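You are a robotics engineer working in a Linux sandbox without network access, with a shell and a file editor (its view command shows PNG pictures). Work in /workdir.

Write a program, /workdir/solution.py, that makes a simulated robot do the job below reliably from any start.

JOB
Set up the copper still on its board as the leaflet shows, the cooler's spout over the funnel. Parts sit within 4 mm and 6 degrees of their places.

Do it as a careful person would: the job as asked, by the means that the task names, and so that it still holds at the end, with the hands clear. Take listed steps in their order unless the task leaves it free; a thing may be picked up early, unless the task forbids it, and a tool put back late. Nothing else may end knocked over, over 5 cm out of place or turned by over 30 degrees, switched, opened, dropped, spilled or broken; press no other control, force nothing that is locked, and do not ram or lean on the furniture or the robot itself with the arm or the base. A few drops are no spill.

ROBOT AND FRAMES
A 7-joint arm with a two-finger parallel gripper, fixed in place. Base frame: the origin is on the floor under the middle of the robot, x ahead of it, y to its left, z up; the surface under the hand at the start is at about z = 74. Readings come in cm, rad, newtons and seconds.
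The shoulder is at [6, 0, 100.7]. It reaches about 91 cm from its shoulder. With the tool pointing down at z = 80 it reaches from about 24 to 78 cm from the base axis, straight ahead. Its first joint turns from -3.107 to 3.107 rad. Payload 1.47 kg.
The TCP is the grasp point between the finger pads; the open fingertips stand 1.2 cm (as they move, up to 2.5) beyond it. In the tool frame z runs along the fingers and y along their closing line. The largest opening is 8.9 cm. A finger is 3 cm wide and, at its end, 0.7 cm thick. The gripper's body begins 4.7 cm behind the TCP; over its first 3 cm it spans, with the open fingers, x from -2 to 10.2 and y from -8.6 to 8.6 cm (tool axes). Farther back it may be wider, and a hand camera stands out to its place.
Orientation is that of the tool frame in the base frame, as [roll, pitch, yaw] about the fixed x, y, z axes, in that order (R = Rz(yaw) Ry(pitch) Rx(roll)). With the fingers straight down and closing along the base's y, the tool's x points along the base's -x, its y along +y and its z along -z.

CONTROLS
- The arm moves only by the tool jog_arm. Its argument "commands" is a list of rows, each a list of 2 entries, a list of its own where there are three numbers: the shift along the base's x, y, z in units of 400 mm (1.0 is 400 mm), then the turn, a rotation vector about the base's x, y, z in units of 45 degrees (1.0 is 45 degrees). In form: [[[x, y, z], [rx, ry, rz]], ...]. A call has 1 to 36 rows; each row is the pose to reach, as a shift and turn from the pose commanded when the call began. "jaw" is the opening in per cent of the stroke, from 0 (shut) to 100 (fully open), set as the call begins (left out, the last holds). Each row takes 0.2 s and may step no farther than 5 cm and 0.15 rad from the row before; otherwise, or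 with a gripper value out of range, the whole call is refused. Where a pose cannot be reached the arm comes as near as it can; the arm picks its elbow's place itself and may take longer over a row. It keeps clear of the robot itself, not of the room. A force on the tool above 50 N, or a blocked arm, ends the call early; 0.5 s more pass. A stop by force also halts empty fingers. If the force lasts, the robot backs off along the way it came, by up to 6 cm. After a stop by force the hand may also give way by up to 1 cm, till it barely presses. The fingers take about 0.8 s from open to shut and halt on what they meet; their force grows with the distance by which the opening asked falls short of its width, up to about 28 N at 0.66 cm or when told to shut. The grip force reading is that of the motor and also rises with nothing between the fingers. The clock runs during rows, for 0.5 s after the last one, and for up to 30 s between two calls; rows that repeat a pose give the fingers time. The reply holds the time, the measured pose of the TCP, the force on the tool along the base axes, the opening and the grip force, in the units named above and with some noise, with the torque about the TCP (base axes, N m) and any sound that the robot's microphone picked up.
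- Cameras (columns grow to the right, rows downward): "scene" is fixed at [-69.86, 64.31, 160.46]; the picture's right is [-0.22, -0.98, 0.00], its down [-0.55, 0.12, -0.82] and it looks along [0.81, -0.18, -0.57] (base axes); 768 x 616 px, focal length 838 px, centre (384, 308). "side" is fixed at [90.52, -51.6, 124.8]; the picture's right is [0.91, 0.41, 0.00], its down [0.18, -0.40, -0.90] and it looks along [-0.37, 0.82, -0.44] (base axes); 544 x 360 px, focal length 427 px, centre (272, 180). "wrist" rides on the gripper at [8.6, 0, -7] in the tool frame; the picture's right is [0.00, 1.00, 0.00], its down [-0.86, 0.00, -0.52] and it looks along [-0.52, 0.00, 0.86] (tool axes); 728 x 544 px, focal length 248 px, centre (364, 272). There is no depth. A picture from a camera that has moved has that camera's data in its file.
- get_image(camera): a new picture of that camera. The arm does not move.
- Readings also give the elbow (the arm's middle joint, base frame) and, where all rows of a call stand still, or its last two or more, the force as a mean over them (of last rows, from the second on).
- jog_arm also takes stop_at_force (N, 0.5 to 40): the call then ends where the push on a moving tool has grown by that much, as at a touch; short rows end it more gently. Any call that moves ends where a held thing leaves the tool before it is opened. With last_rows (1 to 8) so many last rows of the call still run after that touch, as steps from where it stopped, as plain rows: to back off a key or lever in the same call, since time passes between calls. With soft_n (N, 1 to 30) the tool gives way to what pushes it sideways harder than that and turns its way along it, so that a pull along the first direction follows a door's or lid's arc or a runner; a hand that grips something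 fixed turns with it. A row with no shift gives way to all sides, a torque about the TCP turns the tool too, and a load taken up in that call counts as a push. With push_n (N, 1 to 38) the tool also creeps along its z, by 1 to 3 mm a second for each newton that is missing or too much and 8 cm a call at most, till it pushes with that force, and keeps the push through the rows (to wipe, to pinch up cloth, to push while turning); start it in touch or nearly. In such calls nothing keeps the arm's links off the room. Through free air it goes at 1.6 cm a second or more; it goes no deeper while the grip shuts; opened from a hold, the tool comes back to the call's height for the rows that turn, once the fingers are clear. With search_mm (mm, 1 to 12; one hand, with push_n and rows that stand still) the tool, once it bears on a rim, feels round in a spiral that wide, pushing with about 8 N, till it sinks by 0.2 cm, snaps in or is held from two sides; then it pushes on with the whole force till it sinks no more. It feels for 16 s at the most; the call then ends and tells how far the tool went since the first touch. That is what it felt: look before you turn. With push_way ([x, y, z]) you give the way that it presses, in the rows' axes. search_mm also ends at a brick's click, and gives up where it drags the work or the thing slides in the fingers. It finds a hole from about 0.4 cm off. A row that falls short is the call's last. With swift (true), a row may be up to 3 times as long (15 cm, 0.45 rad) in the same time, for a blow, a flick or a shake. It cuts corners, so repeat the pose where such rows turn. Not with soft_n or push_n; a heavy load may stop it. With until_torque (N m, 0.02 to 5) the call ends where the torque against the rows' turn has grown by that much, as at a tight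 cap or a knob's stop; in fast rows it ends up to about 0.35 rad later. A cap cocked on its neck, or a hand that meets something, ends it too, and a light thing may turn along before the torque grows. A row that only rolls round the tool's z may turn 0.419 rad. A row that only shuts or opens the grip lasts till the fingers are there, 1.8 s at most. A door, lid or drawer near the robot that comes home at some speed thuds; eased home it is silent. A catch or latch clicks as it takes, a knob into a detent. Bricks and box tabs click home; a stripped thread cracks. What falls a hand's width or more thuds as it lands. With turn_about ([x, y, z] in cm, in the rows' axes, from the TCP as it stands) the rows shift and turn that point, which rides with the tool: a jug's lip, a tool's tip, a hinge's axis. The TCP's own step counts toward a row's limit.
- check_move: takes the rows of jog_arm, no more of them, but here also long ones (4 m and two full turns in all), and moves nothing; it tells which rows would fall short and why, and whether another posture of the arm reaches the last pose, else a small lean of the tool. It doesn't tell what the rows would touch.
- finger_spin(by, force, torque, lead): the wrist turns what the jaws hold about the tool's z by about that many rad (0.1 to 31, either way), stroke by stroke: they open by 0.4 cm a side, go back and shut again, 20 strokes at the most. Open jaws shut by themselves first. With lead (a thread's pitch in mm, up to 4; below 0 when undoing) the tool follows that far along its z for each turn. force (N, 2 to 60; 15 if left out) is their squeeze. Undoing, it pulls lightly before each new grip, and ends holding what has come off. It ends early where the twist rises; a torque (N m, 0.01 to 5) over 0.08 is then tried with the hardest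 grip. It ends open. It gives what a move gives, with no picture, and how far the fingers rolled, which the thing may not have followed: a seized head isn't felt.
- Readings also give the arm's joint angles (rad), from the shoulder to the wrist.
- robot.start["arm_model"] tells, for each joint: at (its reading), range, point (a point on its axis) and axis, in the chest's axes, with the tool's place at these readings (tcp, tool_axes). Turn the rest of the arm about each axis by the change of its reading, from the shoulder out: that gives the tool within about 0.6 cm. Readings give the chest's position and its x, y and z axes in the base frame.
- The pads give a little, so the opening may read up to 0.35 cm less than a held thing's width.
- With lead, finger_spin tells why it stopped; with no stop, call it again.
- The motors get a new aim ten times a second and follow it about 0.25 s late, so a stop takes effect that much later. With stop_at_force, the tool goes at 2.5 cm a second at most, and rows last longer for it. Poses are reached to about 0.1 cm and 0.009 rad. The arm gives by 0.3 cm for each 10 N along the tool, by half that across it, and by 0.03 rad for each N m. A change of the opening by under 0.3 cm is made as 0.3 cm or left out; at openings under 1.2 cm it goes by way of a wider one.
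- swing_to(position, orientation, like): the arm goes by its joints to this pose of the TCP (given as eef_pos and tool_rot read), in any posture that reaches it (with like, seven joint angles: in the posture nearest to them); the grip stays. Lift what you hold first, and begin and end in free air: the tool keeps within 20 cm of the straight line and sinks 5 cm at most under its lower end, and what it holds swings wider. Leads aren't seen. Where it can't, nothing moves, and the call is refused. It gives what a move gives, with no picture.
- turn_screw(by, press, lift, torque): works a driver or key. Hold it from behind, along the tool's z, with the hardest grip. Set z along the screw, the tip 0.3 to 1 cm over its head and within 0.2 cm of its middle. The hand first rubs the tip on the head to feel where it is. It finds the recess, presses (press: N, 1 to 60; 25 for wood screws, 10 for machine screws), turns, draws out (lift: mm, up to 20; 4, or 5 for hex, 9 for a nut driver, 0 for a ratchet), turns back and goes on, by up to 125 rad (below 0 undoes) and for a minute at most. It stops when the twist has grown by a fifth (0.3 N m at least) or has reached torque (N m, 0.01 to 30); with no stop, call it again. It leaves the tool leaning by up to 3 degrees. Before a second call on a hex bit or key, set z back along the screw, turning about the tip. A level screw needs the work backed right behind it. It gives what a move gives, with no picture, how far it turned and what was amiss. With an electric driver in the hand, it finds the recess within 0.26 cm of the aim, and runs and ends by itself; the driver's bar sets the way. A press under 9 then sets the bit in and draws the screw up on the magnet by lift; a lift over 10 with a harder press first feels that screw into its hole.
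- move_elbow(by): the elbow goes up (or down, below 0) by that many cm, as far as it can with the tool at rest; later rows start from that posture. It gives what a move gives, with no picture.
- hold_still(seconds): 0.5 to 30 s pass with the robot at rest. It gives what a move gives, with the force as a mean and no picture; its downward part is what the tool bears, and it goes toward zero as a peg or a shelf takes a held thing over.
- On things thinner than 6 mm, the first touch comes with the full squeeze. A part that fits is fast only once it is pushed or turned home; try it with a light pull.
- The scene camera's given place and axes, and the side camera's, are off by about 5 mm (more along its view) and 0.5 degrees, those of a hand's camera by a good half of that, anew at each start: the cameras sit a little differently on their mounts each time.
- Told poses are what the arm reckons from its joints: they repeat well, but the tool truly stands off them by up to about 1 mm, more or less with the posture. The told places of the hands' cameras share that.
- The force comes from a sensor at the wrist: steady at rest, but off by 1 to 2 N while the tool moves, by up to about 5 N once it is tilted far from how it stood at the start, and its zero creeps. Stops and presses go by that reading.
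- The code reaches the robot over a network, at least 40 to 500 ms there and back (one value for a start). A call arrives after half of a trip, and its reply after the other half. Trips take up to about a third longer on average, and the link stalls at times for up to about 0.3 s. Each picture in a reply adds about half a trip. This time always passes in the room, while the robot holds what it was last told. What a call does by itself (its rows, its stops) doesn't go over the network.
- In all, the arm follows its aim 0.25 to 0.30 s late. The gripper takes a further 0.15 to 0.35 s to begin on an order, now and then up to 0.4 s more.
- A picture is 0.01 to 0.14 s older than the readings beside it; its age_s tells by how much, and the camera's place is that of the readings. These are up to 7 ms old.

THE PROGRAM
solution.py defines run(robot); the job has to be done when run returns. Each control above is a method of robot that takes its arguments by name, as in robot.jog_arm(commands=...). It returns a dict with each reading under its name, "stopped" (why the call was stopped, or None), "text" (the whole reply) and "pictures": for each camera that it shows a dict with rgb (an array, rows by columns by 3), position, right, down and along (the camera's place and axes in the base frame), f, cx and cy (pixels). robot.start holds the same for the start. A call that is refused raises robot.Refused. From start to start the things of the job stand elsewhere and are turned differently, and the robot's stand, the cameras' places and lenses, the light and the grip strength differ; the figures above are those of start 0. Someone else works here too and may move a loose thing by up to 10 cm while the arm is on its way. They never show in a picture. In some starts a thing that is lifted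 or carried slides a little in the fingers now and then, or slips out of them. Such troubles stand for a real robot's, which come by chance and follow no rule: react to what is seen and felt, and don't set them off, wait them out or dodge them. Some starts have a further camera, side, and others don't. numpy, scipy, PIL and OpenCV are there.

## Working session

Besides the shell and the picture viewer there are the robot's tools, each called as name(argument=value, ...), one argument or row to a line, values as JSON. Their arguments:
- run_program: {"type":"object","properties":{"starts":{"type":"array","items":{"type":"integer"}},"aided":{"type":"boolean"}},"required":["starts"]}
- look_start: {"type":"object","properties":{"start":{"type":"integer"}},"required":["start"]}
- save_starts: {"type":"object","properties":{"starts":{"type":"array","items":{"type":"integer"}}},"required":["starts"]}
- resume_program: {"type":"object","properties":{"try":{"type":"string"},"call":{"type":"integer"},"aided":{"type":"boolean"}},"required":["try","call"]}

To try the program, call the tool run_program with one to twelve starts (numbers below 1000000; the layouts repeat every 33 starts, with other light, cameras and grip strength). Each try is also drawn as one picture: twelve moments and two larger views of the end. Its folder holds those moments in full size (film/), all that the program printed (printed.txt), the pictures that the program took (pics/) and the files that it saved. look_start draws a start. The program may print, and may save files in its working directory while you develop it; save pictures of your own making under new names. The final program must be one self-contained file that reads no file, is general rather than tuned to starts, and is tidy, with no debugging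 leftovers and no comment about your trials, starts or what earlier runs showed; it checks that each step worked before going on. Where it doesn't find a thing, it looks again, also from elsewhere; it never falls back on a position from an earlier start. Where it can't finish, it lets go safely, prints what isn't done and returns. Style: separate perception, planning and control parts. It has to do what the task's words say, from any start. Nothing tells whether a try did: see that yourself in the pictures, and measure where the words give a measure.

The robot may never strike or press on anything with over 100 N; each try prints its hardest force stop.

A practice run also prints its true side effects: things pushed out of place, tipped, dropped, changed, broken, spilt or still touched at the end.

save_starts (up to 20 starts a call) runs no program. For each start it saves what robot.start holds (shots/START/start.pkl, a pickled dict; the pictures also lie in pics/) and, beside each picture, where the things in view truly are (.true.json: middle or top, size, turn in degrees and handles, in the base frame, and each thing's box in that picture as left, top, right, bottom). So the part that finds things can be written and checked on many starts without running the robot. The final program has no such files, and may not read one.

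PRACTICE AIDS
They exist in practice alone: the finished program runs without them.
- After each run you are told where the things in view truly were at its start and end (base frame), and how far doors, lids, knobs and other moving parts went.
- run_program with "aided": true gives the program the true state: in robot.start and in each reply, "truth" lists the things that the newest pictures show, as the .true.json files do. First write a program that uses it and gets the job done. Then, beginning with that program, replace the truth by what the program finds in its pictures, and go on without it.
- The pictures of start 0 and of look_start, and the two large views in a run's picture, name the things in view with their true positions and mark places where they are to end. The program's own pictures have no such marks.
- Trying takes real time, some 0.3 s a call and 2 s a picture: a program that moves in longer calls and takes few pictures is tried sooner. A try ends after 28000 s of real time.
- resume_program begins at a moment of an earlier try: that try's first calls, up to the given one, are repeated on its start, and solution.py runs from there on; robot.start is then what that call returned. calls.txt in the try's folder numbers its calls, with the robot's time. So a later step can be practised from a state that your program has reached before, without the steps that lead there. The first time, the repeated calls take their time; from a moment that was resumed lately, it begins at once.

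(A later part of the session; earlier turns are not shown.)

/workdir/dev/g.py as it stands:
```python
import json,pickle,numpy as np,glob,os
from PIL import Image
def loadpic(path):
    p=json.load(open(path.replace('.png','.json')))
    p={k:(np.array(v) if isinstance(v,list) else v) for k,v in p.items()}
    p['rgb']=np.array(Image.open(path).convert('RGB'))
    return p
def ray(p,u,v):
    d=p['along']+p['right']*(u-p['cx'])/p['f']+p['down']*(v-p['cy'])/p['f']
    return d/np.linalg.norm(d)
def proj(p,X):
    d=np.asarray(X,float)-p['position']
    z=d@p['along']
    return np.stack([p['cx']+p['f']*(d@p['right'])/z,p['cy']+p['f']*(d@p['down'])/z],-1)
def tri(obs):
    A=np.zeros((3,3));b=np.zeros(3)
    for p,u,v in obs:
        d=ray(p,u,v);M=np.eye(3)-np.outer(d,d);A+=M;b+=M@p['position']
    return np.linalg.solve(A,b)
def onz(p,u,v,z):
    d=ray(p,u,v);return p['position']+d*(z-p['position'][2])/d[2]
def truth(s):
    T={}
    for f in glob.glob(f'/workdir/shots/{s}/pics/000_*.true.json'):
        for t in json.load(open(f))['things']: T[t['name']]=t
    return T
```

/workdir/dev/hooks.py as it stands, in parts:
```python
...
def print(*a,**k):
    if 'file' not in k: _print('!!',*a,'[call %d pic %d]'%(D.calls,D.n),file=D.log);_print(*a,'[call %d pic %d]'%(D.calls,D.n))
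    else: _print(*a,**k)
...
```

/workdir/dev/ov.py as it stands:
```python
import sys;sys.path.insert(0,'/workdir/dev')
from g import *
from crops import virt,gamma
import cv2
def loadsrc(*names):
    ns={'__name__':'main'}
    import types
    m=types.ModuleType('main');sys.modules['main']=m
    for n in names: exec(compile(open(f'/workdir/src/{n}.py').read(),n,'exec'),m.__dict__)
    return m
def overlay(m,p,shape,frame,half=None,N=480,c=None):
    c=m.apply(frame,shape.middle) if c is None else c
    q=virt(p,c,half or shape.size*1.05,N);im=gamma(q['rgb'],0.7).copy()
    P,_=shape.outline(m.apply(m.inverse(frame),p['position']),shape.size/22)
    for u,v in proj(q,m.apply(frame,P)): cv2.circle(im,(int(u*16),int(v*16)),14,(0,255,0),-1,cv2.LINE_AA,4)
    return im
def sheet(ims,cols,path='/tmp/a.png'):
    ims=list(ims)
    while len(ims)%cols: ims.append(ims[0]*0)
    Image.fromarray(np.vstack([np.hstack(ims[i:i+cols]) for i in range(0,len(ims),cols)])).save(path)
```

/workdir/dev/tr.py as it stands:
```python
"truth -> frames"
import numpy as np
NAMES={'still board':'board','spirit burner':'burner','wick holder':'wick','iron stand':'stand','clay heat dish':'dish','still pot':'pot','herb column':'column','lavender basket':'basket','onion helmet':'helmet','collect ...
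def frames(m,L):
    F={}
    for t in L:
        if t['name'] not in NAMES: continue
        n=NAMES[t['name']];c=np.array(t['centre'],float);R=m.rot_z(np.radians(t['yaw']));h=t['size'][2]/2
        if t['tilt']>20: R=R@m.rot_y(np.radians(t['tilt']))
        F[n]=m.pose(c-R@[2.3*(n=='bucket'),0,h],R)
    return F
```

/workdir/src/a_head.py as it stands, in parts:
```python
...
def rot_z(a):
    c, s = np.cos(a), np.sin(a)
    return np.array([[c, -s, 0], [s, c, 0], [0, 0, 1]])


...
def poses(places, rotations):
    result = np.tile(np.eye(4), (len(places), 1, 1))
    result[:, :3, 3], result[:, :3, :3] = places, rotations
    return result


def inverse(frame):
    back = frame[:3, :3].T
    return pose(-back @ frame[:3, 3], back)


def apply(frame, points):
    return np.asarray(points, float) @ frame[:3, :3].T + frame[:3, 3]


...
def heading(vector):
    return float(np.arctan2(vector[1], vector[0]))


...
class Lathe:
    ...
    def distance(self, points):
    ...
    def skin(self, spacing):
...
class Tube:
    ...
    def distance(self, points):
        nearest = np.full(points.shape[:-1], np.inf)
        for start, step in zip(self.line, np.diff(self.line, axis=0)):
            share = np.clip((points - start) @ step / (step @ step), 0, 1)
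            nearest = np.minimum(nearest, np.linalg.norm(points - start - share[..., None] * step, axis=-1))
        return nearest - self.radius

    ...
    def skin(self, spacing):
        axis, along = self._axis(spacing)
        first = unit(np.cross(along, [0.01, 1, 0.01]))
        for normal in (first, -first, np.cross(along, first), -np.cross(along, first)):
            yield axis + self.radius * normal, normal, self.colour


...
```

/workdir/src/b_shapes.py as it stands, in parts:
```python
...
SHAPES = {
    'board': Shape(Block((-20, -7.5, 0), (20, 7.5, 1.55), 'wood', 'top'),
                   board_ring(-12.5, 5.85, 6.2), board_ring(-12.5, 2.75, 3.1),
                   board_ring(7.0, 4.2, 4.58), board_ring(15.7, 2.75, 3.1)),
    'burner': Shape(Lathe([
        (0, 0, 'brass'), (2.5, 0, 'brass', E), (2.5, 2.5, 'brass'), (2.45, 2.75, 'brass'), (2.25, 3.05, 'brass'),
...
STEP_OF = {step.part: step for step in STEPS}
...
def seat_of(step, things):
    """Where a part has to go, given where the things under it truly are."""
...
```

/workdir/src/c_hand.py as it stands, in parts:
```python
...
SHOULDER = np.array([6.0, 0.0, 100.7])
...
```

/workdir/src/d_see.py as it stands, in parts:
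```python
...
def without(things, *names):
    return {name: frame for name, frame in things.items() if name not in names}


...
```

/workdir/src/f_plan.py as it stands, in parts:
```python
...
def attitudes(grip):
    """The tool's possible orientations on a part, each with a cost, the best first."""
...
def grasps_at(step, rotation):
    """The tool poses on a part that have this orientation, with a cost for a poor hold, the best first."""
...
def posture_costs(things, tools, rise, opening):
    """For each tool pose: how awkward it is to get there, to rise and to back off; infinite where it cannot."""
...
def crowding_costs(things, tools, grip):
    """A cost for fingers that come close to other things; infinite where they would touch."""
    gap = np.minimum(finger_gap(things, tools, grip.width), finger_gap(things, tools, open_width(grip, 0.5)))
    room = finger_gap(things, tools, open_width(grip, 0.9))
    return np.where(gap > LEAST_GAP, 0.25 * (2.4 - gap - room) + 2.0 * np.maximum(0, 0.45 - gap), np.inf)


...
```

run_program(
  starts=[100,116,111,122],
  aided=true,
)

```text
start 100: the program ran to its end; ended at 479 s after 72 calls; force stops 0; side effects: none; picture: runs/018_start100/film.png
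truly, at the start (base frame, cm): still board middle [60.0, -20.5, 75.1], turned -97.0 degrees; spirit burner middle [43.9, -10.1, 76.1], turned 77.0 degrees; wick holder middle [37.7, -15.8, 75.1], turned -50.0 degrees; iron stand middle [59.7, 12.1, 77.9], turned 5.0 degrees; clay heat dish middle [41.8, 20.5, 75.0], turned -101.0 degrees; still pot middle [39.9, 2.0, 78.2], turned 22.0 degrees; herb column middle [41.4, -17.8, 76.9], turned -87.0 degrees; lavender basket middle [46.0, -29.4, 77.0], turned -91.0 degrees; onion helmet middle [43.9, -37.4, 77.7], turned 173.0 degrees; collecting flask middle [35.4, -45.3, 76.8], turned -1.0 degrees; enamel funnel middle [35.2, -31.0, 75.9], turned 92.0 degrees; cooler pedestal middle [65.1, -57.5, 78.6], turned 73.0 degrees; cooler bucket middle [47.1, -55.1, 78.3], turned -96.0 degrees; cooling coil middle [35.4, -54.2, 79.8], turned -178.0 degrees; swan neck pipe middle [47.2, -66.0, 80.1], turned 180.0 degrees; dial thermometer middle [35.2, -37.3, 75.7], turned 104.0 degrees
truly, at the end (base frame, cm): still board middle [60.0, -20.5, 75.1], turned -97.0 degrees; spirit burner middle [61.6, -8.1, 77.7], turned 160.0 degrees; wick holder middle [37.7, -15.8, 75.1], turned -50.0 degrees; iron stand middle [59.7, 12.1, 77.9], turned 5.0 degrees; clay heat dish middle [41.8, 20.5, 75.0], turned -101.0 degrees; still pot middle [39.9, 2.0, 78.2], turned 22.0 degrees; herb column middle [41.4, -17.8, 76.9], turned -87.0 degrees; lavender basket middle [46.0, -29.4, 77.0], turned -91.0 degrees; onion helmet middle [43.9, -37.4, 77.7], turned 173.0 degrees; collecting flask middle [35.4, -45.3, 76.8], turned -1.0 degrees; enamel funnel middle [35.2, -31.0, 75.9], turned 92.0 degrees; cooler pedestal middle [65.1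, -57.5, 78.6], turned 73.0 degrees; cooler bucket middle [47.1, -55.1, 78.3], turned -96.0 degrees; cooling coil middle [35.4, -54.2, 79.8], turned -178.0 degrees; swan neck pipe middle [47.2, -66.0, 80.1], turned 180.0 degrees; dial thermometer middle [35.2, -37.3, 75.7], turned 104.0 degrees
Setback: the wick cannot be reached. [call 31 pic 11]
Setback: the wick cannot be reached. [call 45 pic 17]
Setback: the wick cannot be reached. [call 59 pic 23]
Stopped: the wick cannot be put in its place. [call 72 pic 29]
Not done: wick, stand, dish, pot, column, basket, helmet, flask, funnel, pedestal, bucket, coil, pipe, thermometer. [call 72 pic 29]
real 1517s [call 72 pic 29]

start 116: the program ran to its end; ended at 646 s after 222 calls; force stops 0; side effects: none; picture: runs/018_start116/film.png
truly, at the start (base frame, cm): still board middle [53.2, -20.9, 75.1], turned -93.0 degrees; spirit burner middle [35.3, -6.4, 76.1], turned -106.0 degrees; wick holder middle [35.3, -20.4, 75.7], turned -62.0 degrees; iron stand middle [61.6, 11.2, 77.9], turned -142.0 degrees; clay heat dish middle [42.7, 29.3, 75.0], turned -126.0 degrees; still pot middle [39.2, 10.7, 78.2], turned -12.0 degrees; herb column middle [37.0, -14.2, 76.9], turned -95.0 degrees; lavender basket middle [39.1, -27.2, 77.0], turned -88.0 degrees; onion helmet middle [37.6, -37.1, 77.7], turned 101.0 degrees; collecting flask middle [28.0, -39.0, 76.8], turned -94.0 degrees; enamel funnel middle [25.9, -2.9, 75.4], turned -176.0 degrees; cooler pedestal middle [57.3, -49.3, 78.6], turned -37.0 degrees; cooler bucket middle [39.6, -51.8, 78.3], turned 173.0 degrees; cooling coil middle [42.5, -74.1, 79.8], turned 41.0 degrees; swan neck pipe middle [42.2, -61.0, 80.1], turned 180.0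 degrees; dial thermometer middle [29.0, -27.0, 75.7], turned -89.0 degrees
truly, at the end (base frame, cm): still board middle [53.2, -20.9, 75.1], turned -93.0 degrees; spirit burner middle [54.0, -8.4, 77.7], turned -48.0 degrees; wick holder middle [54.0, -8.4, 80.1], turned -80.0 degrees; iron stand middle [54.1, -8.5, 79.5], turned 176.0 degrees; clay heat dish middle [54.1, -8.5, 83.8], turned 171.0 degrees; still pot middle [53.9, -8.5, 88.0], turned -31.0 degrees; herb column middle [54.0, -8.5, 93.9], turned -61.0 degrees; lavender basket middle [54.0, -8.5, 95.6], turned -48.0 degrees; onion helmet middle [54.0, -8.5, 99.3], turned 143.0 degrees; collecting flask middle [52.3, -36.6, 78.4], turned -67.0 degrees; enamel funnel middle [52.3, -36.7, 81.6], turned 19.0 degrees; cooler pedestal middle [52.8, -28.0, 80.2], turned -25.0 degrees; cooler bucket middle [52.8, -30.3, 88.5], turned -93.0 degrees; cooling coil middle [53.0, -28.1, 91.1], turned 68.0 degrees; swan neck pipe middle [53.5, -18.3, 101.4], turned -93.0 degrees; dial thermometer middle [54.0, -8.6, 106.5], turned -108.0 degrees
Setback: not where it was: the column. [call 31 pic 12]
Setback: the arm did not get through (stopped in row 5: the held thing left the tool; the commanded pose is now the measured one). [call 188 pic 56]
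The still is set up. [call 222 pic 67]
real 1100s [call 222 pic 67]

start 111: the program ran to its end; ended at 437 s after 66 calls; force stops 0; side effects: none; picture: runs/018_start111/film.png
truly, at the start (base frame, cm): still board middle [64.0, 37.1, 75.1], turned -45.0 degrees; spirit burner middle [42.7, 39.7, 76.1], turned -45.0 degrees; wick holder middle [44.5, 30.5, 75.1], turned 135.0 degrees; iron stand middle [49.6, 68.3, 77.9], turned -136.0 degrees; clay heat dish middle [20.8, 56.9, 75.0], turned 51.0 degrees; still pot middle [27.8, 40.5, 78.2], turned -139.0 degrees; herb column middle [47.9, 34.3, 76.9], turned 46.0 degrees; lavender basket middle [55.3, 26.6, 77.0], turned -70.0 degrees; onion helmet middle [64.4, 16.5, 77.7], turned -42.0 degrees; collecting flask middle [56.8, 9.7, 76.8], turned -120.0 degrees; enamel funnel middle [48.1, 14.6, 75.9], turned 43.0 degrees; cooler pedestal middle [89.6, 21.0, 78.6], turned 55.0 degrees; cooler bucket middle [78.0, 8.7, 78.3], turned -30.0 degrees; cooling coil middle [69.0, -0.7, 79.8], turned 58.0 degrees; swan neck pipe middle [87.2, 0.9, 80.1], turned -135.0 degrees; dial thermometer middle [46.5, 56.1, 75.7], turned -42.0 degrees
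truly, at the end (base frame, cm): still board middle [64.0, 37.1, 75.1], turned -45.0 degrees; spirit burner middle [55.3, 46.0, 77.7], turned -135.0 degrees; wick holder middle [44.5, 30.5, 75.1], turned 135.0 degrees; iron stand middle [49.6, 68.3, 77.9], turned -136.0 degrees; clay heat dish middle [20.8, 56.9, 75.0], turned 51.0 degrees; still pot middle [27.8, 40.5, 78.2], turned -139.0 degrees; herb column middle [47.9, 34.3, 76.9], turned 46.0 degrees; lavender basket middle [55.3, 26.6, 77.0], turned -70.0 degrees; onion helmet middle [64.4, 16.5, 77.7], turned -42.0 degrees; collecting flask middle [56.8, 9.7, 76.8], turned -120.0 degrees; enamel funnel middle [48.1, 14.6, 75.9], turned 43.0 degrees; cooler pedestal middle [89.6, 21.0, 78.6], turned 55.0 degrees; cooler bucket middle [78.0, 8.7, 78.3], turned -30.0 degrees; cooling coil middle [69.0, -0.7, 79.8], turned 58.0 degrees; swan neck pipe middle [87.2, 0.9, 80.1], turned -135.0 degrees; dial thermometer middle [46.5, 56.1, 75.7], turned -42.0 degrees
Setback: the wick cannot be reached. [call 31 pic 11]
Setback: the wick cannot be reached. [call 45 pic 17]
Setback: the wick cannot be reached. [call 53 pic 20]
Stopped: the wick cannot be put in its place. [call 66 pic 26]
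Not done: wick, stand, dish, pot, column, basket, helmet, flask, funnel, pedestal, bucket, coil, pipe, thermometer. [call 66 pic 26]
real 1489s [call 66 pic 26]

start 122: the program ran to its end; ended at 931 s after 317 calls; force stops 0; side effects: none; picture: runs/018_start122/film.png
truly, at the start (base frame, cm): still board middle [61.9, -8.9, 75.1], turned -12.0 degrees; spirit burner middle [35.7, -13.6, 76.1], turned -12.0 degrees; wick holder middle [24.9, 16.3, 75.7], turned -51.0 degrees; iron stand middle [56.5, 14.7, 77.9], turned 143.0 degrees; clay heat dish middle [35.6, 23.7, 75.0], turned -5.0 degrees; still pot middle [32.3, 7.2, 78.2], turned -90.0 degrees; herb column middle [30.7, -31.6, 76.9], turned 74.0 degrees; lavender basket middle [58.7, -29.0, 77.0], turned 124.0 degrees; onion helmet middle [42.9, -29.5, 77.7], turned 116.0 degrees; collecting flask middle [33.6, -23.1, 76.8], turned 90.0 degrees; enamel funnel middle [29.4, -5.2, 75.9], turned 73.0 degrees; cooler pedestal middle [57.7, -41.4, 78.6], turned 54.0 degrees; cooler bucket middle [40.8, -43.0, 78.3], turned -89.0 degrees; cooling coil middle [30.1, -53.1, 79.8], turned 164.0 degrees; swan neck pipe middle [42.2, -61.0, 80.1], turned 180.0 degrees; dial thermometer middle [26.3, -23.7, 75.7], turned -66.0 degrees
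truly, at the end (base frame, cm): still board middle [61.9, -8.9, 75.1], turned -12.0 degrees; spirit burner middle [49.7, -6.2, 77.7], turned 5.0 degrees; wick holder middle [49.8, -6.2, 80.1], turned -169.0 degrees; iron stand middle [49.8, -6.2, 79.5], turned 168.0 degrees; clay heat dish middle [49.8, -6.2, 83.8], turned -46.0 degrees; still pot middle [49.8, -6.2, 88.0], turned -114.0 degrees; herb column middle [49.9, -6.3, 93.9], turned 136.0 degrees; lavender basket middle [49.8, -6.4, 95.6], turned 141.0 degrees; onion helmet middle [49.9, -6.4, 99.3], turned 137.0 degrees; collecting flask middle [77.3, -12.3, 78.4], turned 123.0 degrees; enamel funnel middle [77.3, -12.2, 81.6], turned -15.0 degrees; cooler pedestal middle [68.8, -10.4, 80.2], turned 87.0 degrees; cooler bucket middle [71.1, -10.9, 88.5], turned -13.0 degrees; cooling coil middle [68.9, -10.3, 91.1], turned -153.0 degrees; swan neck pipe middle [59.3, -8.4, 101.4], turned -12.0 degrees; dial thermometer middle [49.7, -6.4, 106.5], turned 11.0 degrees
jam burner 0.38 [call 27 pic 10]
Setback: the wick cannot be reached. [call 35 pic 12]
Setback: the fingers missed the column. [call 94 pic 29]
jam pipe 0.62 [call 221 pic 68]
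jam pipe 0.65 [call 225 pic 69]
jam pipe 0.62 [call 228 pic 69]
jam pipe 0.64 [call 231 pic 69]
jam pipe 0.63 [call 234 pic 69]
jam pipe 0.62 [call 237 pic 69]
jam pipe 0.61 [call 240 pic 69]
jam pipe 0.62 [call 243 pic 69]
jam pipe 0.66 [call 247 pic 70]
jam pipe 0.69 [call 250 pic 70]
jam pipe 0.67 [call 253 pic 70]
jam pipe 0.72 [call 256 pic 70]
jam pipe 0.72 [call 259 pic 70]
jam pipe 0.68 [call 262 pic 70]
jam pipe 0.69 [call 265 pic 70]
Setback: the pipe does not go into its place. [call 266 pic 70]
jam pipe 1.03 [call 274 pic 72]
jam pipe 0.32 [call 295 pic 79]
The still is set up. [call 317 pic 86]
real 1782s [call 317 pic 86]
```

```bash
cd /workdir/runs; grep -n "wick" 018_start122/log.txt | head -12 | cut -c1-190; grep -n -B9 -A6 "missed the column" 018_start122/log.txt | cut -c1-200; grep -n -A22 "== pipe" 018_start122/log.txt | cut -c1-200 | head -90
```

```text
28:  _sight wick sc 0.71 sup 0.51 n 53  err [-0.47 -0.03 -0.48] lean 120.8/0 at [25.72 17.04 76.12] 16s
47:  follow wick sc 0.70 sup 0.51 n 53 moved [ 0.   -0.03 -0.  ] 1.7deg err [-0.49 -0.02 -0.48] lean 120.7/0
72:!! Setback: the wick cannot be reached. [call 35 pic 12]
76:  at_seat wick sc 0.43 sup 0.33 n 36 moved [ 0.04  0.04 -0.  ] 0.0deg err [ 24.84 -22.48   4.44] lean 0.0/0
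77:  _sight wick sc 0.80 sup 0.59 n 141  err [-0.05  0.02  0.05] lean 0.0/0 at [24.85 16.32 74.  ] 1s
78:== wick call 41 495s tilt 0 [ 0.71 24.93 78.3   1.12 -0.    0.  ] [-0.14 44.14 82.69 -0.07  0.   -0.  ] q3 0.7
81:  follow wick sc 1.05 sup 0.83 n 86 moved [0.07 0.01 0.  ] 0.0deg err [0.02 0.02 0.05] lean 0.0/0
85:  in_hand wick sc 0.46 sup 0.46 n 85 moved [-0.07  0.01 -0.01] 0.1deg err [-0.05  0.03  0.05] lean 0.3/1
91:  at_seat wick sc 0.79 sup 0.62 n 81 moved [ 0.03 -0.04 -0.  ] 0.0deg err [-0.07  0.01  0.04] lean 0.0/0
92:  PLACED wick misfit 0.06 [ 0.03 -0.   -0.  ] TRUE [ 0.1   0.13 -0.05] 0
139-  at_seat pot sc 1.06 sup 0.91 n 257 moved [ 0.    0.03 -0.  ] 0.0deg err [-0.01 -0.02 -0.01] lean 0.0/0
140-  PLACED pot misfit 0.16 [ 0.06 -0.01 -0.  ] TRUE [ 0.1   0.13 -0.  ] 0
141-== column call 88 692s tilt 0 [-0.91 40.11 79.52  0.12 -0.   -0.  ] [-0.14 44.23 96.52 -0.07  0.   -0.  ] q3 -0.2
142-  call 89 jog_arm {'jaw': 92.3} -> [ 30.68 -31.66  86.48] F [0.2 0.7 0.3] open 8.28 0.1  q [-0.3  -0.08 -0.6   2.44 -0.07  0.78 -0.08]
143- [pic 28 call 90 697s]
144-  follow column sc 1.12 sup 0.96 n 229 moved [-0.    0.04  0.  ] 0.0deg err [-0.03  0.01 -0.  ] lean 0.0/0
145-  call 91 jog_arm {'stop_at_force': 4.0} -> [ 30.68 -31.57  79.5 ] F [-0.2  0.4  0. ] open 8.28 0.0 
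146-  call 92 jog_arm {'jaw': 0.0} -> [ 30.68 -31.56  79.5 ] F [ 0.   0.3 -0.1] open 0.0 18.3  q [-0.31  0.11 -0.58  2.5   0.12  0.55 -0.2 ]
147-  call 93 jog_arm {'jaw': 92.3} -> [ 30.68 -31.56  79.5 ] F [-0.2  0.4 -0.1] open 8.25 0.1  q [-0.31  0.11 -0.58  2.5   0.12  0.55 -0.2 ]
148:!! Setback: the fingers missed the column. [call 94 pic 29]
149- [pic 29 call 96 711s]
150- [pic 30 call 98 716s]
151-  call 100 swing_to {} -> [ 31.83 -33.12 119.96] F [0.2 0.5 0.1] open 8.19 0.1  q [-0.93 -0.37  0.01  1.84  0.01  1.38 -0.01]
152- [pic 31 call 102 727s]
153-  at_seat column sc 0.24 sup 0.20 n 6 moved [-0.44 -0.38  0.  ] 0.0deg err [23.85 22.3  16.99] lean 0.0/0
154-  _sight column sc 0.82 sup 0.65 n 395  err [ 0.02  0.03 -0.  ] lean 0.0/0 at [ 25.52 -28.87  74.  ] 2s
291:== pipe call 209 1222s tilt 10 [-1.03 71.28 84.81 -2.11 -0.    0.17] [ -0.15  53.4  106.08  -0.05   0.     0.17] q3 0.5
292-  call 210 jog_arm {'jaw': 40.5} -> [ 41.52 -61.04  91.72] F [ 0.3 -0.1 -0.2] open 3.6 0.0  q [-1.06  0.88 -0.05  0.91  0.2   1.28  1.99]
293- [pic 65 call 211 1232s]
294-  follow pipe sc 0.87 sup 0.69 n 229 moved [ 0.48  0.05 -0.  ] 0.1deg err [ 0.51 -0.02 -0.04] lean 0.0/0 dyaw 0.1
295-  call 212 jog_arm {'stop_at_force': 4.0} -> [ 43.21 -61.02  84.76] F [ 0.2  0.4 -0.7] open 3.6 0.2 
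296-  call 213 jog_arm {'jaw': 0.0} -> [ 43.21 -61.03  84.78] F [ 0.2  0.1 -0.5] open 1.21 23.2  q [-1.04  0.96 -0.06  0.97  0.22  1.14  1.99]
297- [pic 66 call 217 1259s]
298-  in_hand pipe sc 0.84 sup 0.84 n 70 moved [ 0.46 -0.13  0.59] 0.3deg err [0.   0.06 0.59] lean 0.3/0 dyaw 0.1
299-  settle helmet sc 0.20 sup 0.20 n 10 moved [-0. -0.  0.] 0.0deg err [-0.08 -0.03 -0.01] lean 0.0/0
300-  settle coil sc 0.00 sup 0.00 n 0 moved [0. 0. 0.] 0.0deg err [ 0.03  0.1  -0.01] lean 0.0/0
301- [pic 67 call 219 1265s]
302-  in_hand pipe sc 0.85 sup 0.85 n 71 moved [ 0.47 -0.12  0.58] 0.2deg err [-0.01 -0.03  0.59] lean 0.2/0 dyaw -0.1
303-  settle helmet sc 0.30 sup 0.30 n 11 moved [-0.01 -0.01  0.  ] 0.0deg err [-0.09 -0.03 -0.01] lean 0.0/0
304-  settle coil sc 0.05 sup 0.05 n 2 moved [ 0. -0. -0.] 0.0deg err [ 0.03  0.1  -0.01] lean 0.0/0
305-  call 220 jog_arm {'stop_at_force': 3.0} -> [ 58.31  -8.12 106.08] F [ 0.5  0.2 -0.2] open 1.21 22.9 stopped in row 13: the force on the tool changed by as much 
306-  call 221 jog_arm {'stop_at_force': 3.0} -> [ 58.32  -8.08 106.08] F [0.8 0.2 0.1] open 1.21 22.6 stopped in row 5: the force on the tool changed by as much a
307-  touch short 0.62 [0.01 0.04 0.62]
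308-!! jam pipe 0.62 [call 221 pic 68]
309- [pic 68 call 223 1290s]
310-  in_hand pipe sc 0.83 sup 0.83 n 70 moved [ 0.46 -0.16  0.59] 0.5deg err [0.   0.06 0.6 ] lean 0.5/0 dyaw 0.4
311-  settle helmet sc 0.45 sup 0.45 n 14 moved [-0.  0.  0.] 0.0deg err [ 0.02 -0.02 -0.01] lean 0.0/0
312-  settle coil sc 0.00 sup 0.00 n 0 moved [0. 0. 0.] 0.0deg err [ 0.03  0.   -0.01] lean 0.0/0
313-  call 224 jog_arm {'stop_at_force': 3.0} -> [ 58.31  -8.16 106.1 ] F [ 0.3  0.4 -0.4] open 1.21 23.1 stopped in row 13: the force on the tool changed by as much 
--
391:== pipe call 283 1619s tilt 10 [-1.03 71.31 84.81 -2.12  0.    0.17] [ -0.15  53.4  106.08  -0.05   0.     0.17] q3 0.3
392-  call 284 jog_arm {'jaw': 40.5} -> [ 41.59 -61.17  91.77] F [ 0.3  0.4 -0.3] open 3.6 0.0  q [-1.08  0.88 -0.02  0.9   0.18  1.28  2.  ]
393- [pic 76 call 285 1628s]
394-  follow pipe sc 0.74 sup 0.58 n 225 moved [-0.   -0.07 -0.  ] 0.6deg err [ 0.28 -0.05 -0.64] lean 0.0/3 dyaw 0.1
395-  call 286 jog_arm {'stop_at_force': 4.0} -> [ 42.75 -61.08  84.78] F [ 0.4  0.4 -0.2] open 3.6 0.0 
396-  call 287 jog_arm {'jaw': 0.0} -> [ 42.76 -61.11  84.8 ] F [ 0.   0.4 -0.4] open 1.21 22.4  q [-1.09  0.95  0.02  0.99  0.14  1.12  2.03]
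397- [pic 77 call 291 1660s]
398-  in_hand pipe sc 0.81 sup 0.81 n 69 moved [0.4  0.   0.58] 0.8deg err [ 0.16  0.06 -0.12] lean 0.4/3 dyaw -0.4
399-  settle helmet sc 0.30 sup 0.30 n 12 moved [-0.   -0.01  0.  ] 0.0deg err [-0.09  0.06 -0.01] lean 0.0/0
400-  settle coil sc 0.05 sup 0.05 n 1 moved [ 0. -0. -0.] 0.0deg err [-0.17  0.1  -0.01] lean 0.0/0
401- [pic 78 call 293 1667s]
402-  in_hand pipe sc 0.78 sup 0.78 n 72 moved [0.04 0.04 0.59] 0.5deg err [-0.26  0.11 -0.03] lean 0.3/3 dyaw 0.3
403-  settle helmet sc 0.35 sup 0.35 n 11 moved [-0.01 -0.01  0.  ] 0.0deg err [-0.09  0.06 -0.01] lean 0.0/0
404-  settle coil sc 0.00 sup 0.00 n 0 moved [0. 0. 0.] 0.0deg err [-0.17  0.1  -0.01] lean 0.0/0
405-  call 294 jog_arm {'stop_at_force': 3.0} -> [ 58.78  -8.26 105.8 ] F [-0.3  0.5  0.8] open 1.16 22.6 stopped in row 16: the force on the tool changed by as much 
406-  call 295 jog_arm {'stop_at_force': 3.0} -> [ 58.8   -8.24 105.79] F [-0.6  0.7 -0.2] open 1.16 22.6 stopped in row 4: the force on the tool changed by as much a
407-  touch short 0.32 [0.03 0.03 0.32]
408-!! jam pipe 0.32 [call 295 pic 79]
409- [pic 79 call 297 1694s]
410-  in_hand pipe sc 0.81 sup 0.81 n 69 moved [ 0.17 -0.02  0.7 ] 0.4deg err [-0.17  0.12  0.05] lean 0.4/3 dyaw 0.1
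411-  settle helmet sc 0.30 sup 0.30 n 10 moved [-0.01 -0.01  0.  ] 0.0deg err [-0.09  0.07 -0.01] lean 0.0/0
412-  settle coil sc 0.00 sup 0.00 n 0 moved [0. 0. 0.] 0.0deg err [-0.17  0.   -0.01] lean 0.0/0
413-  call 298 jog_arm {'stop_at_force': 3.0} -> [ 58.69  -8.22 105.65] F [ 0.4  0.5 -0.8] open 1.16 23.4 stopped in row 16: the force on the tool changed by as much 
```

```bash
cd /workdir/runs; grep -n "wick" 018_start100/log.txt | head -8 | cut -c1-190;grep -n "wick" 018_start111/log.txt | head -8 | cut -c1-190; grep -n -A17 "== funnel" 018_start116/log.txt | cut -c1-200; grep -n -B6 -A14 "left the tool; the comm" 018_start116/log.txt | cut -c1-200 | tail -22
```

```text
28:  _sight wick sc 0.73 sup 0.62 n 165  err [0.01 0.01 0.02] lean 73.3/71 at [ 36.6  -17.05  74.61] 15s
47:  follow wick sc 0.85 sup 0.62 n 164 moved [-0.01  0.01  0.01] 0.4deg err [0.   0.02 0.02] lean 73.3/71
65:!! Setback: the wick cannot be reached. [call 31 pic 11]
69:  at_seat wick sc 0.44 sup 0.40 n 92 moved [-0.43 -0.1  -0.  ] 0.0deg err [23.48  7.55  5.01] lean 0.0/71
70:  _sight wick sc 0.65 sup 0.50 n 149  err [-0.04  0.04  0.04] lean 74.2/71 at [ 36.53 -17.01  74.66] 27s
74:  at_seat wick sc 0.29 sup 0.28 n 72 moved [-0.04 -0.07 -0.  ] 0.0deg err [23.87  7.57  5.01] lean 0.0/71
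75:  _sight wick sc 0.75 sup 0.61 n 176  err [0.01 0.03 0.02] lean 72.3/71 at [ 36.6  -17.02  74.59] 3s
77:!! Setback: the wick cannot be reached. [call 45 pic 17]
28:  _sight wick sc 0.74 sup 0.53 n 215  err [-0.01  0.06 -0.01] lean 90.1/90 at [43.17 29.4  75.09] 15s
47:  follow wick sc 0.77 sup 0.54 n 217 moved [ 0.14 -0.15  0.01] 5.1deg err [ 0.02  0.02 -0.  ] lean 90.1/90
65:!! Setback: the wick cannot be reached. [call 31 pic 11]
69:  at_seat wick sc 0.48 sup 0.38 n 148 moved [-0.16 -0.34 -0.  ] 0.0deg err [10.6  15.11  5.02] lean 0.0/90
70:  _sight wick sc 0.67 sup 0.53 n 178  err [-0.05  0.03 -0.01] lean 93.2/90 at [43.15 29.36 75.19] 30s
74:  at_seat wick sc 0.30 sup 0.23 n 188 moved [-0.05 -0.04 -0.  ] 0.0deg err [10.71 15.41  5.02] lean 0.0/90
75:  _sight wick sc 0.64 sup 0.50 n 203  err [ 0.04  0.05 -0.01] lean 91.8/90 at [43.4  29.22 75.14] 17s
77:!! Setback: the wick cannot be reached. [call 45 pic 17]
199:== funnel call 128 685s tilt 68 [-0.08 19.95 77.68  1.98  0.23 -0.01] [-0.67 57.49 83.76  0.09 -0.   -1.19] q3 -0.2
200-  call 129 jog_arm {'jaw': 76.6} -> [27.48 -1.08 84.48] F [ 0.4  0.  -1. ] open 6.8 0.0  q [ 0.04 -0.53 -0.03  2.88 -0.1   1.02 -1.83]
201- [pic 40 call 130 698s]
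202-  follow funnel sc 1.18 sup 0.97 n 156 moved [ 0.02  0.18 -0.1 ] 1.8deg err [-0.01  0.05  0.08] lean 66.5/66
203-  call 131 jog_arm {'stop_at_force': 4.0} -> [25.97 -1.49 77.72] F [ 0.3 -0.1 -0.4] open 6.8 0.1 
204-  call 132 jog_arm {'jaw': 0.0} -> [25.96 -1.48 77.73] F [ 0.1 -0.5 -0.6] open 4.36 26.7  q [ 0.02 -0.34 -0.07  2.99 -0.11  0.72 -1.85]
205- [pic 41 call 137 731s]
206-  in_hand funnel sc 0.87 sup 0.87 n 135 moved [ 0.01 -0.01  0.02] 0.0deg err [0.03 0.07 0.17] lean 0.1/0
207-  settle flask sc 0.72 sup 0.72 n 80 moved [0.02 0.03 0.  ] 0.0deg err [-0.06 -0.05  0.04] lean 0.0/0
208-  call 138 jog_arm {'stop_at_force': 3.0} -> [ 50.94 -35.75  83.9 ] F [-0.2 -0.1  0.5] open 4.36 26.7 stopped in row 20: the force on the tool changed by as much 
209-  touch short 0.18 [0.02 0.02 0.18]
210-  call 139 jog_arm {'jaw': 76.6} -> [ 50.94 -35.75  83.9 ] F [-0.2  0.   0. ] open 6.84 0.1  q [ 1.46 -1.19 -2.04  2.42  0.09 -1.11 -1.08]
211- [pic 42 call 141 747s]
212-  at_seat funnel sc 1.19 sup 0.96 n 148 moved [ 0.07 -0.09  0.02] 0.0deg err [ 0.02 -0.02  0.06] lean 0.0/0
213-  PLACED funnel misfit 0.29 [0.09 0.05 0.02] TRUE [ 0.13 -0.07 -0.  ] 0
214-  call 142 jog_arm {'stop_at_force': 8.0} -> [ 45.53 -32.19 104.18] F [-0.5 -0.5 -0.4] open 6.84 0.0 
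215-  call 143 jog_arm {'stop_at_force': 8.0} -> [ 45.5  -32.15 120.02] F [-0.1 -0.4 -0.6] open 6.84 0.0 
216-  call 144 swing_to {} -> [ 38.56 -26.52 119.99] F [-0.2  0.   0. ] open 6.84 0.0  q [-0.65 -0.38 -0.02  1.84 -0.01  1.38  0.01]
266-== pipe call 183 961s tilt 10 [-1.03 71.24 84.83  1.03 -0.   -0.17] [ -0.36  50.7  106.14   1.87   0.    -0.17] q3 0.4
267-  call 184 jog_arm {'jaw': 40.5} -> [ 41.46 -60.98  91.69] F [-0.1 -0.4 -0.5] open 3.6 0.1  q [-1.14  0.88  0.1   0.92  0.08  1.27 -1.1 ]
268- [pic 55 call 185 967s]
269-  follow pipe sc 0.94 sup 0.84 n 207 moved [0.04 0.02 0.  ] 0.1deg err [ 0.04 -0.03 -0.02] lean 0.0/0 dyaw 0.1
270-  call 186 jog_arm {'stop_at_force': 4.0} -> [ 42.79 -61.08  84.87] F [-0.2 -0.3 -0.6] open 3.6 0.1 
271-  call 187 jog_arm {'jaw': 0.0} -> [ 42.8  -61.08  84.88] F [-0.1 -0.2 -0.5] open 1.2 26.5  q [-1.12  0.95  0.09  0.99  0.08  1.13 -1.1 ]
272:  call 188 jog_arm {} -> [ 42.8  -61.09  88.02] F [ 0.1 -0.5 -0.2] open 0.0 22.5 stopped in row 5: the held thing left the tool; the commande q [-1.12  0.93  0.09  0.93  0.08  1.2  -1.1 ]
273:!! Setback: the arm did not get through (stopped in row 5: the held thing left the tool; the commanded pose is now the measured one). [call 188 pic 56]
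274- [pic 56 call 191 983s]
275- [pic 57 call 193 986s]
276- [pic 58 call 195 990s]
277-  at_seat pipe sc 0.00 sup 0.00 n 0 moved [0. 0. 0.] 0.0deg err [11.15 42.69 21.29] lean 0.0/0 dyaw 86.8
278-  _sight pipe sc 0.96 sup 0.78 n 601  err [ 0.02  0.01 -0.02] lean 0.0/0 dyaw -0.1 at [ 42.32 -60.99  74.43] 2s
279-== pipe call 195 996s tilt 10 [-1.03 71.25 84.83  1.03 -0.   -0.17] [ -0.36  50.7  106.14   1.87   0.    -0.17] q3 -0.0
280-  call 196 jog_arm {'jaw': 40.5} -> [ 41.51 -61.03  91.72] F [ 0.1  0.  -0.8] open 3.6 0.1  q [-1.11  0.87  0.04  0.92  0.14  1.27 -1.12]
281- [pic 59 call 197 1003s]
282-  follow pipe sc 0.97 sup 0.88 n 209 moved [-0.01 -0.04  0.  ] 0.0deg err [ 0.   -0.02 -0.01] lean 0.0/0 dyaw -0.1
283-  call 198 jog_arm {'stop_at_force': 4.0} -> [ 42.91 -61.02  84.89] F [ 0.2  0.1 -0.9] open 3.6 0.0 
284-  call 199 jog_arm {'jaw': 0.0} -> [ 42.9  -61.01  84.88] F [ 0.3 -0.3 -0.8] open 1.2 27.0  q [-1.09  0.95  0.04  0.99  0.13  1.13 -1.12]
285- [pic 60 call 202 1022s]
286-  in_hand pipe sc 0.78 sup 0.78 n 96 moved [-0.08  0.07  0.03] 0.6deg err [-0.03  0.06  0.03] lean 0.5/0 dyaw -0.6
287-  settle helmet sc 0.71 sup 0.71 n 24 moved [0.03 0.03 0.  ] 0.0deg err [ 0.02 -0.08  0.04] lean 0.0/0
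```

```bash
cd /workdir/dev; cat > t13.py <<'EOF'
import sys,time;sys.path.insert(0,'/workdir/dev')
from ov import *
np.set_printoptions(suppress=True,linewidth=200,precision=2)
m=loadsrc('a_head','b_shapes','c_hand','d_see','e_find','f_plan')
def load(run,k):
    return pickle.load(open(glob.glob(f'/workdir/runs/{run}*')[0]+f'/p{k:03d}.pkl','rb'))
if __name__=='__main__':
  for run in ('018_start100','018_start111'):
    p=load(run,10);W=p['things'];st=m.STEP_OF['wick'];f=W['wick']
    print(run,'axis',f[:3,2],'polar',m.heading(f[:3,3]-m.SHOULDER),np.linalg.norm(f[:2,3]-m.SHOULDER[:2]),{n:round(float(m.SHAPES[n].distance(m.apply(m.inverse(g),m.apply(f,m.SHAPES['wick'].skin(.3)[0]))).min()),1) for n,g in W.items() if np.linalg.norm(g[:2,3]-f[:2,3])<16})
    for oth in (m.without(W,'wick'),m.without(W,'wick','column'),{k:W[k] for k in ('board','burner')}):
      out=[]
      for c,rot in m.attitudes(st.grip):
        g,hc=m.grasps_at(st,rot);tilt=round(np.degrees(np.arctan2(rot[0,2],-rot[2,2])))
        if not len(g): out.append('%d:-'%tilt);continue
        turns=m.poses(np.zeros((24,3)),[m.rot_z(a) for a in 2*np.pi*np.arange(24)/24]);r=[]
        for fr,h in ((f,3),(m.seat_of(st,W),st.rise)):
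            tools=fr@turns@g[:,None];pc=m.posture_costs(oth,tools[0],h,2.2);cc=m.crowding_costs(oth,tools,st.grip)
            r.append('%d/%d'%(np.isfinite(pc).sum(),np.isfinite(cc+pc).sum()))
        out.append('%d:%s'%(tilt,','.join(r)))
      print(len(oth),*out)
EOF
OMP_NUM_THREADS=1 python3 t13.py; OMP_NUM_THREADS=1 python3 show.py 018_start122 65:pipe 65:pipe! 66:pipe:14 66:pipe!:14
```

```text
018_start100 axis [0.63 0.72 0.29] polar -0.5082797213876116 35.031273756086776 {'column': 0.1, 'basket': 12.4, 'rack': 1.5, 'funnel': 11.6, 'wick': -0.0}
18 0:0/0,22/110 10:0/0,22/110 -10:0/0,22/110 20:0/0,22/0 30:0/0,19/0 -20:0/0,22/0 38:0/0,17/0 45:2/0,16/0 52:3/0,15/0 -30:0/0,17/0 60:4/0,12/0 68:4/0,9/0 78:3/0,3/0 -45:1/0,12/0 -60:2/0,0/0 -68:2/0,0/0
17 0:0/0,22/110 10:0/0,22/110 -10:0/0,22/110 20:0/0,22/0 30:0/0,19/0 -20:2/5,22/0 38:0/0,17/0 45:6/8,16/0 52:7/7,15/0 -30:3/5,17/0 60:7/8,12/0 68:7/18,9/0 78:6/20,5/0 -45:5/8,12/0 -60:5/8,0/0 -68:5/18,0/0
2 0:0/0,22/110 10:0/0,22/110 -10:0/0,22/110 20:0/0,22/0 30:0/0,19/0 -20:2/5,22/0 38:0/0,17/0 45:6/9,16/0 52:7/13,15/0 -30:3/5,17/0 60:7/20,15/0 68:7/35,13/0 78:6/36,10/0 -45:5/9,14/0 -60:5/20,0/0 -68:5/35,0/0
018_start111 axis [ 0.75  0.66 -0.  ] polar 0.6692512495607652 47.395819635816196 {'column': 0.5, 'basket': 7.8, 'rack': 1.6, 'funnel': 12.9, 'wick': -0.0}
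18 0:0/0,22/110 10:0/0,17/85 -10:0/0,15/75 20:0/0,14/0 30:0/0,13/0 -20:0/0,12/0 38:0/0,13/0 45:0/0,12/0 52:0/0,12/0 -30:0/0,11/0 60:0/0,7/0 68:1/0,7/0 78:5/11,4/0 -45:0/0,7/0 -60:0/0,0/0 -68:0/0,0/0
17 0:0/0,22/110 10:0/0,17/85 -10:0/0,15/75 20:0/0,14/0 30:0/0,13/0 -20:0/0,12/0 38:0/0,13/0 45:0/0,12/0 52:0/0,12/0 -30:0/0,11/0 60:0/0,10/0 68:5/9,10/0 78:6/18,5/0 -45:0/0,9/0 -60:0/0,0/0 -68:0/0,0/0
2 0:0/0,22/110 10:0/0,17/85 -10:0/0,15/75 20:0/0,14/0 30:0/0,13/0 -20:0/0,12/0 38:0/0,13/0 45:0/0,12/0 52:0/0,12/0 -30:0/0,11/0 60:0/0,11/0 68:5/9,10/0 78:7/18,8/0 -45:0/0,10/0 -60:0/0,0/0 -68:0/0,0/0
```

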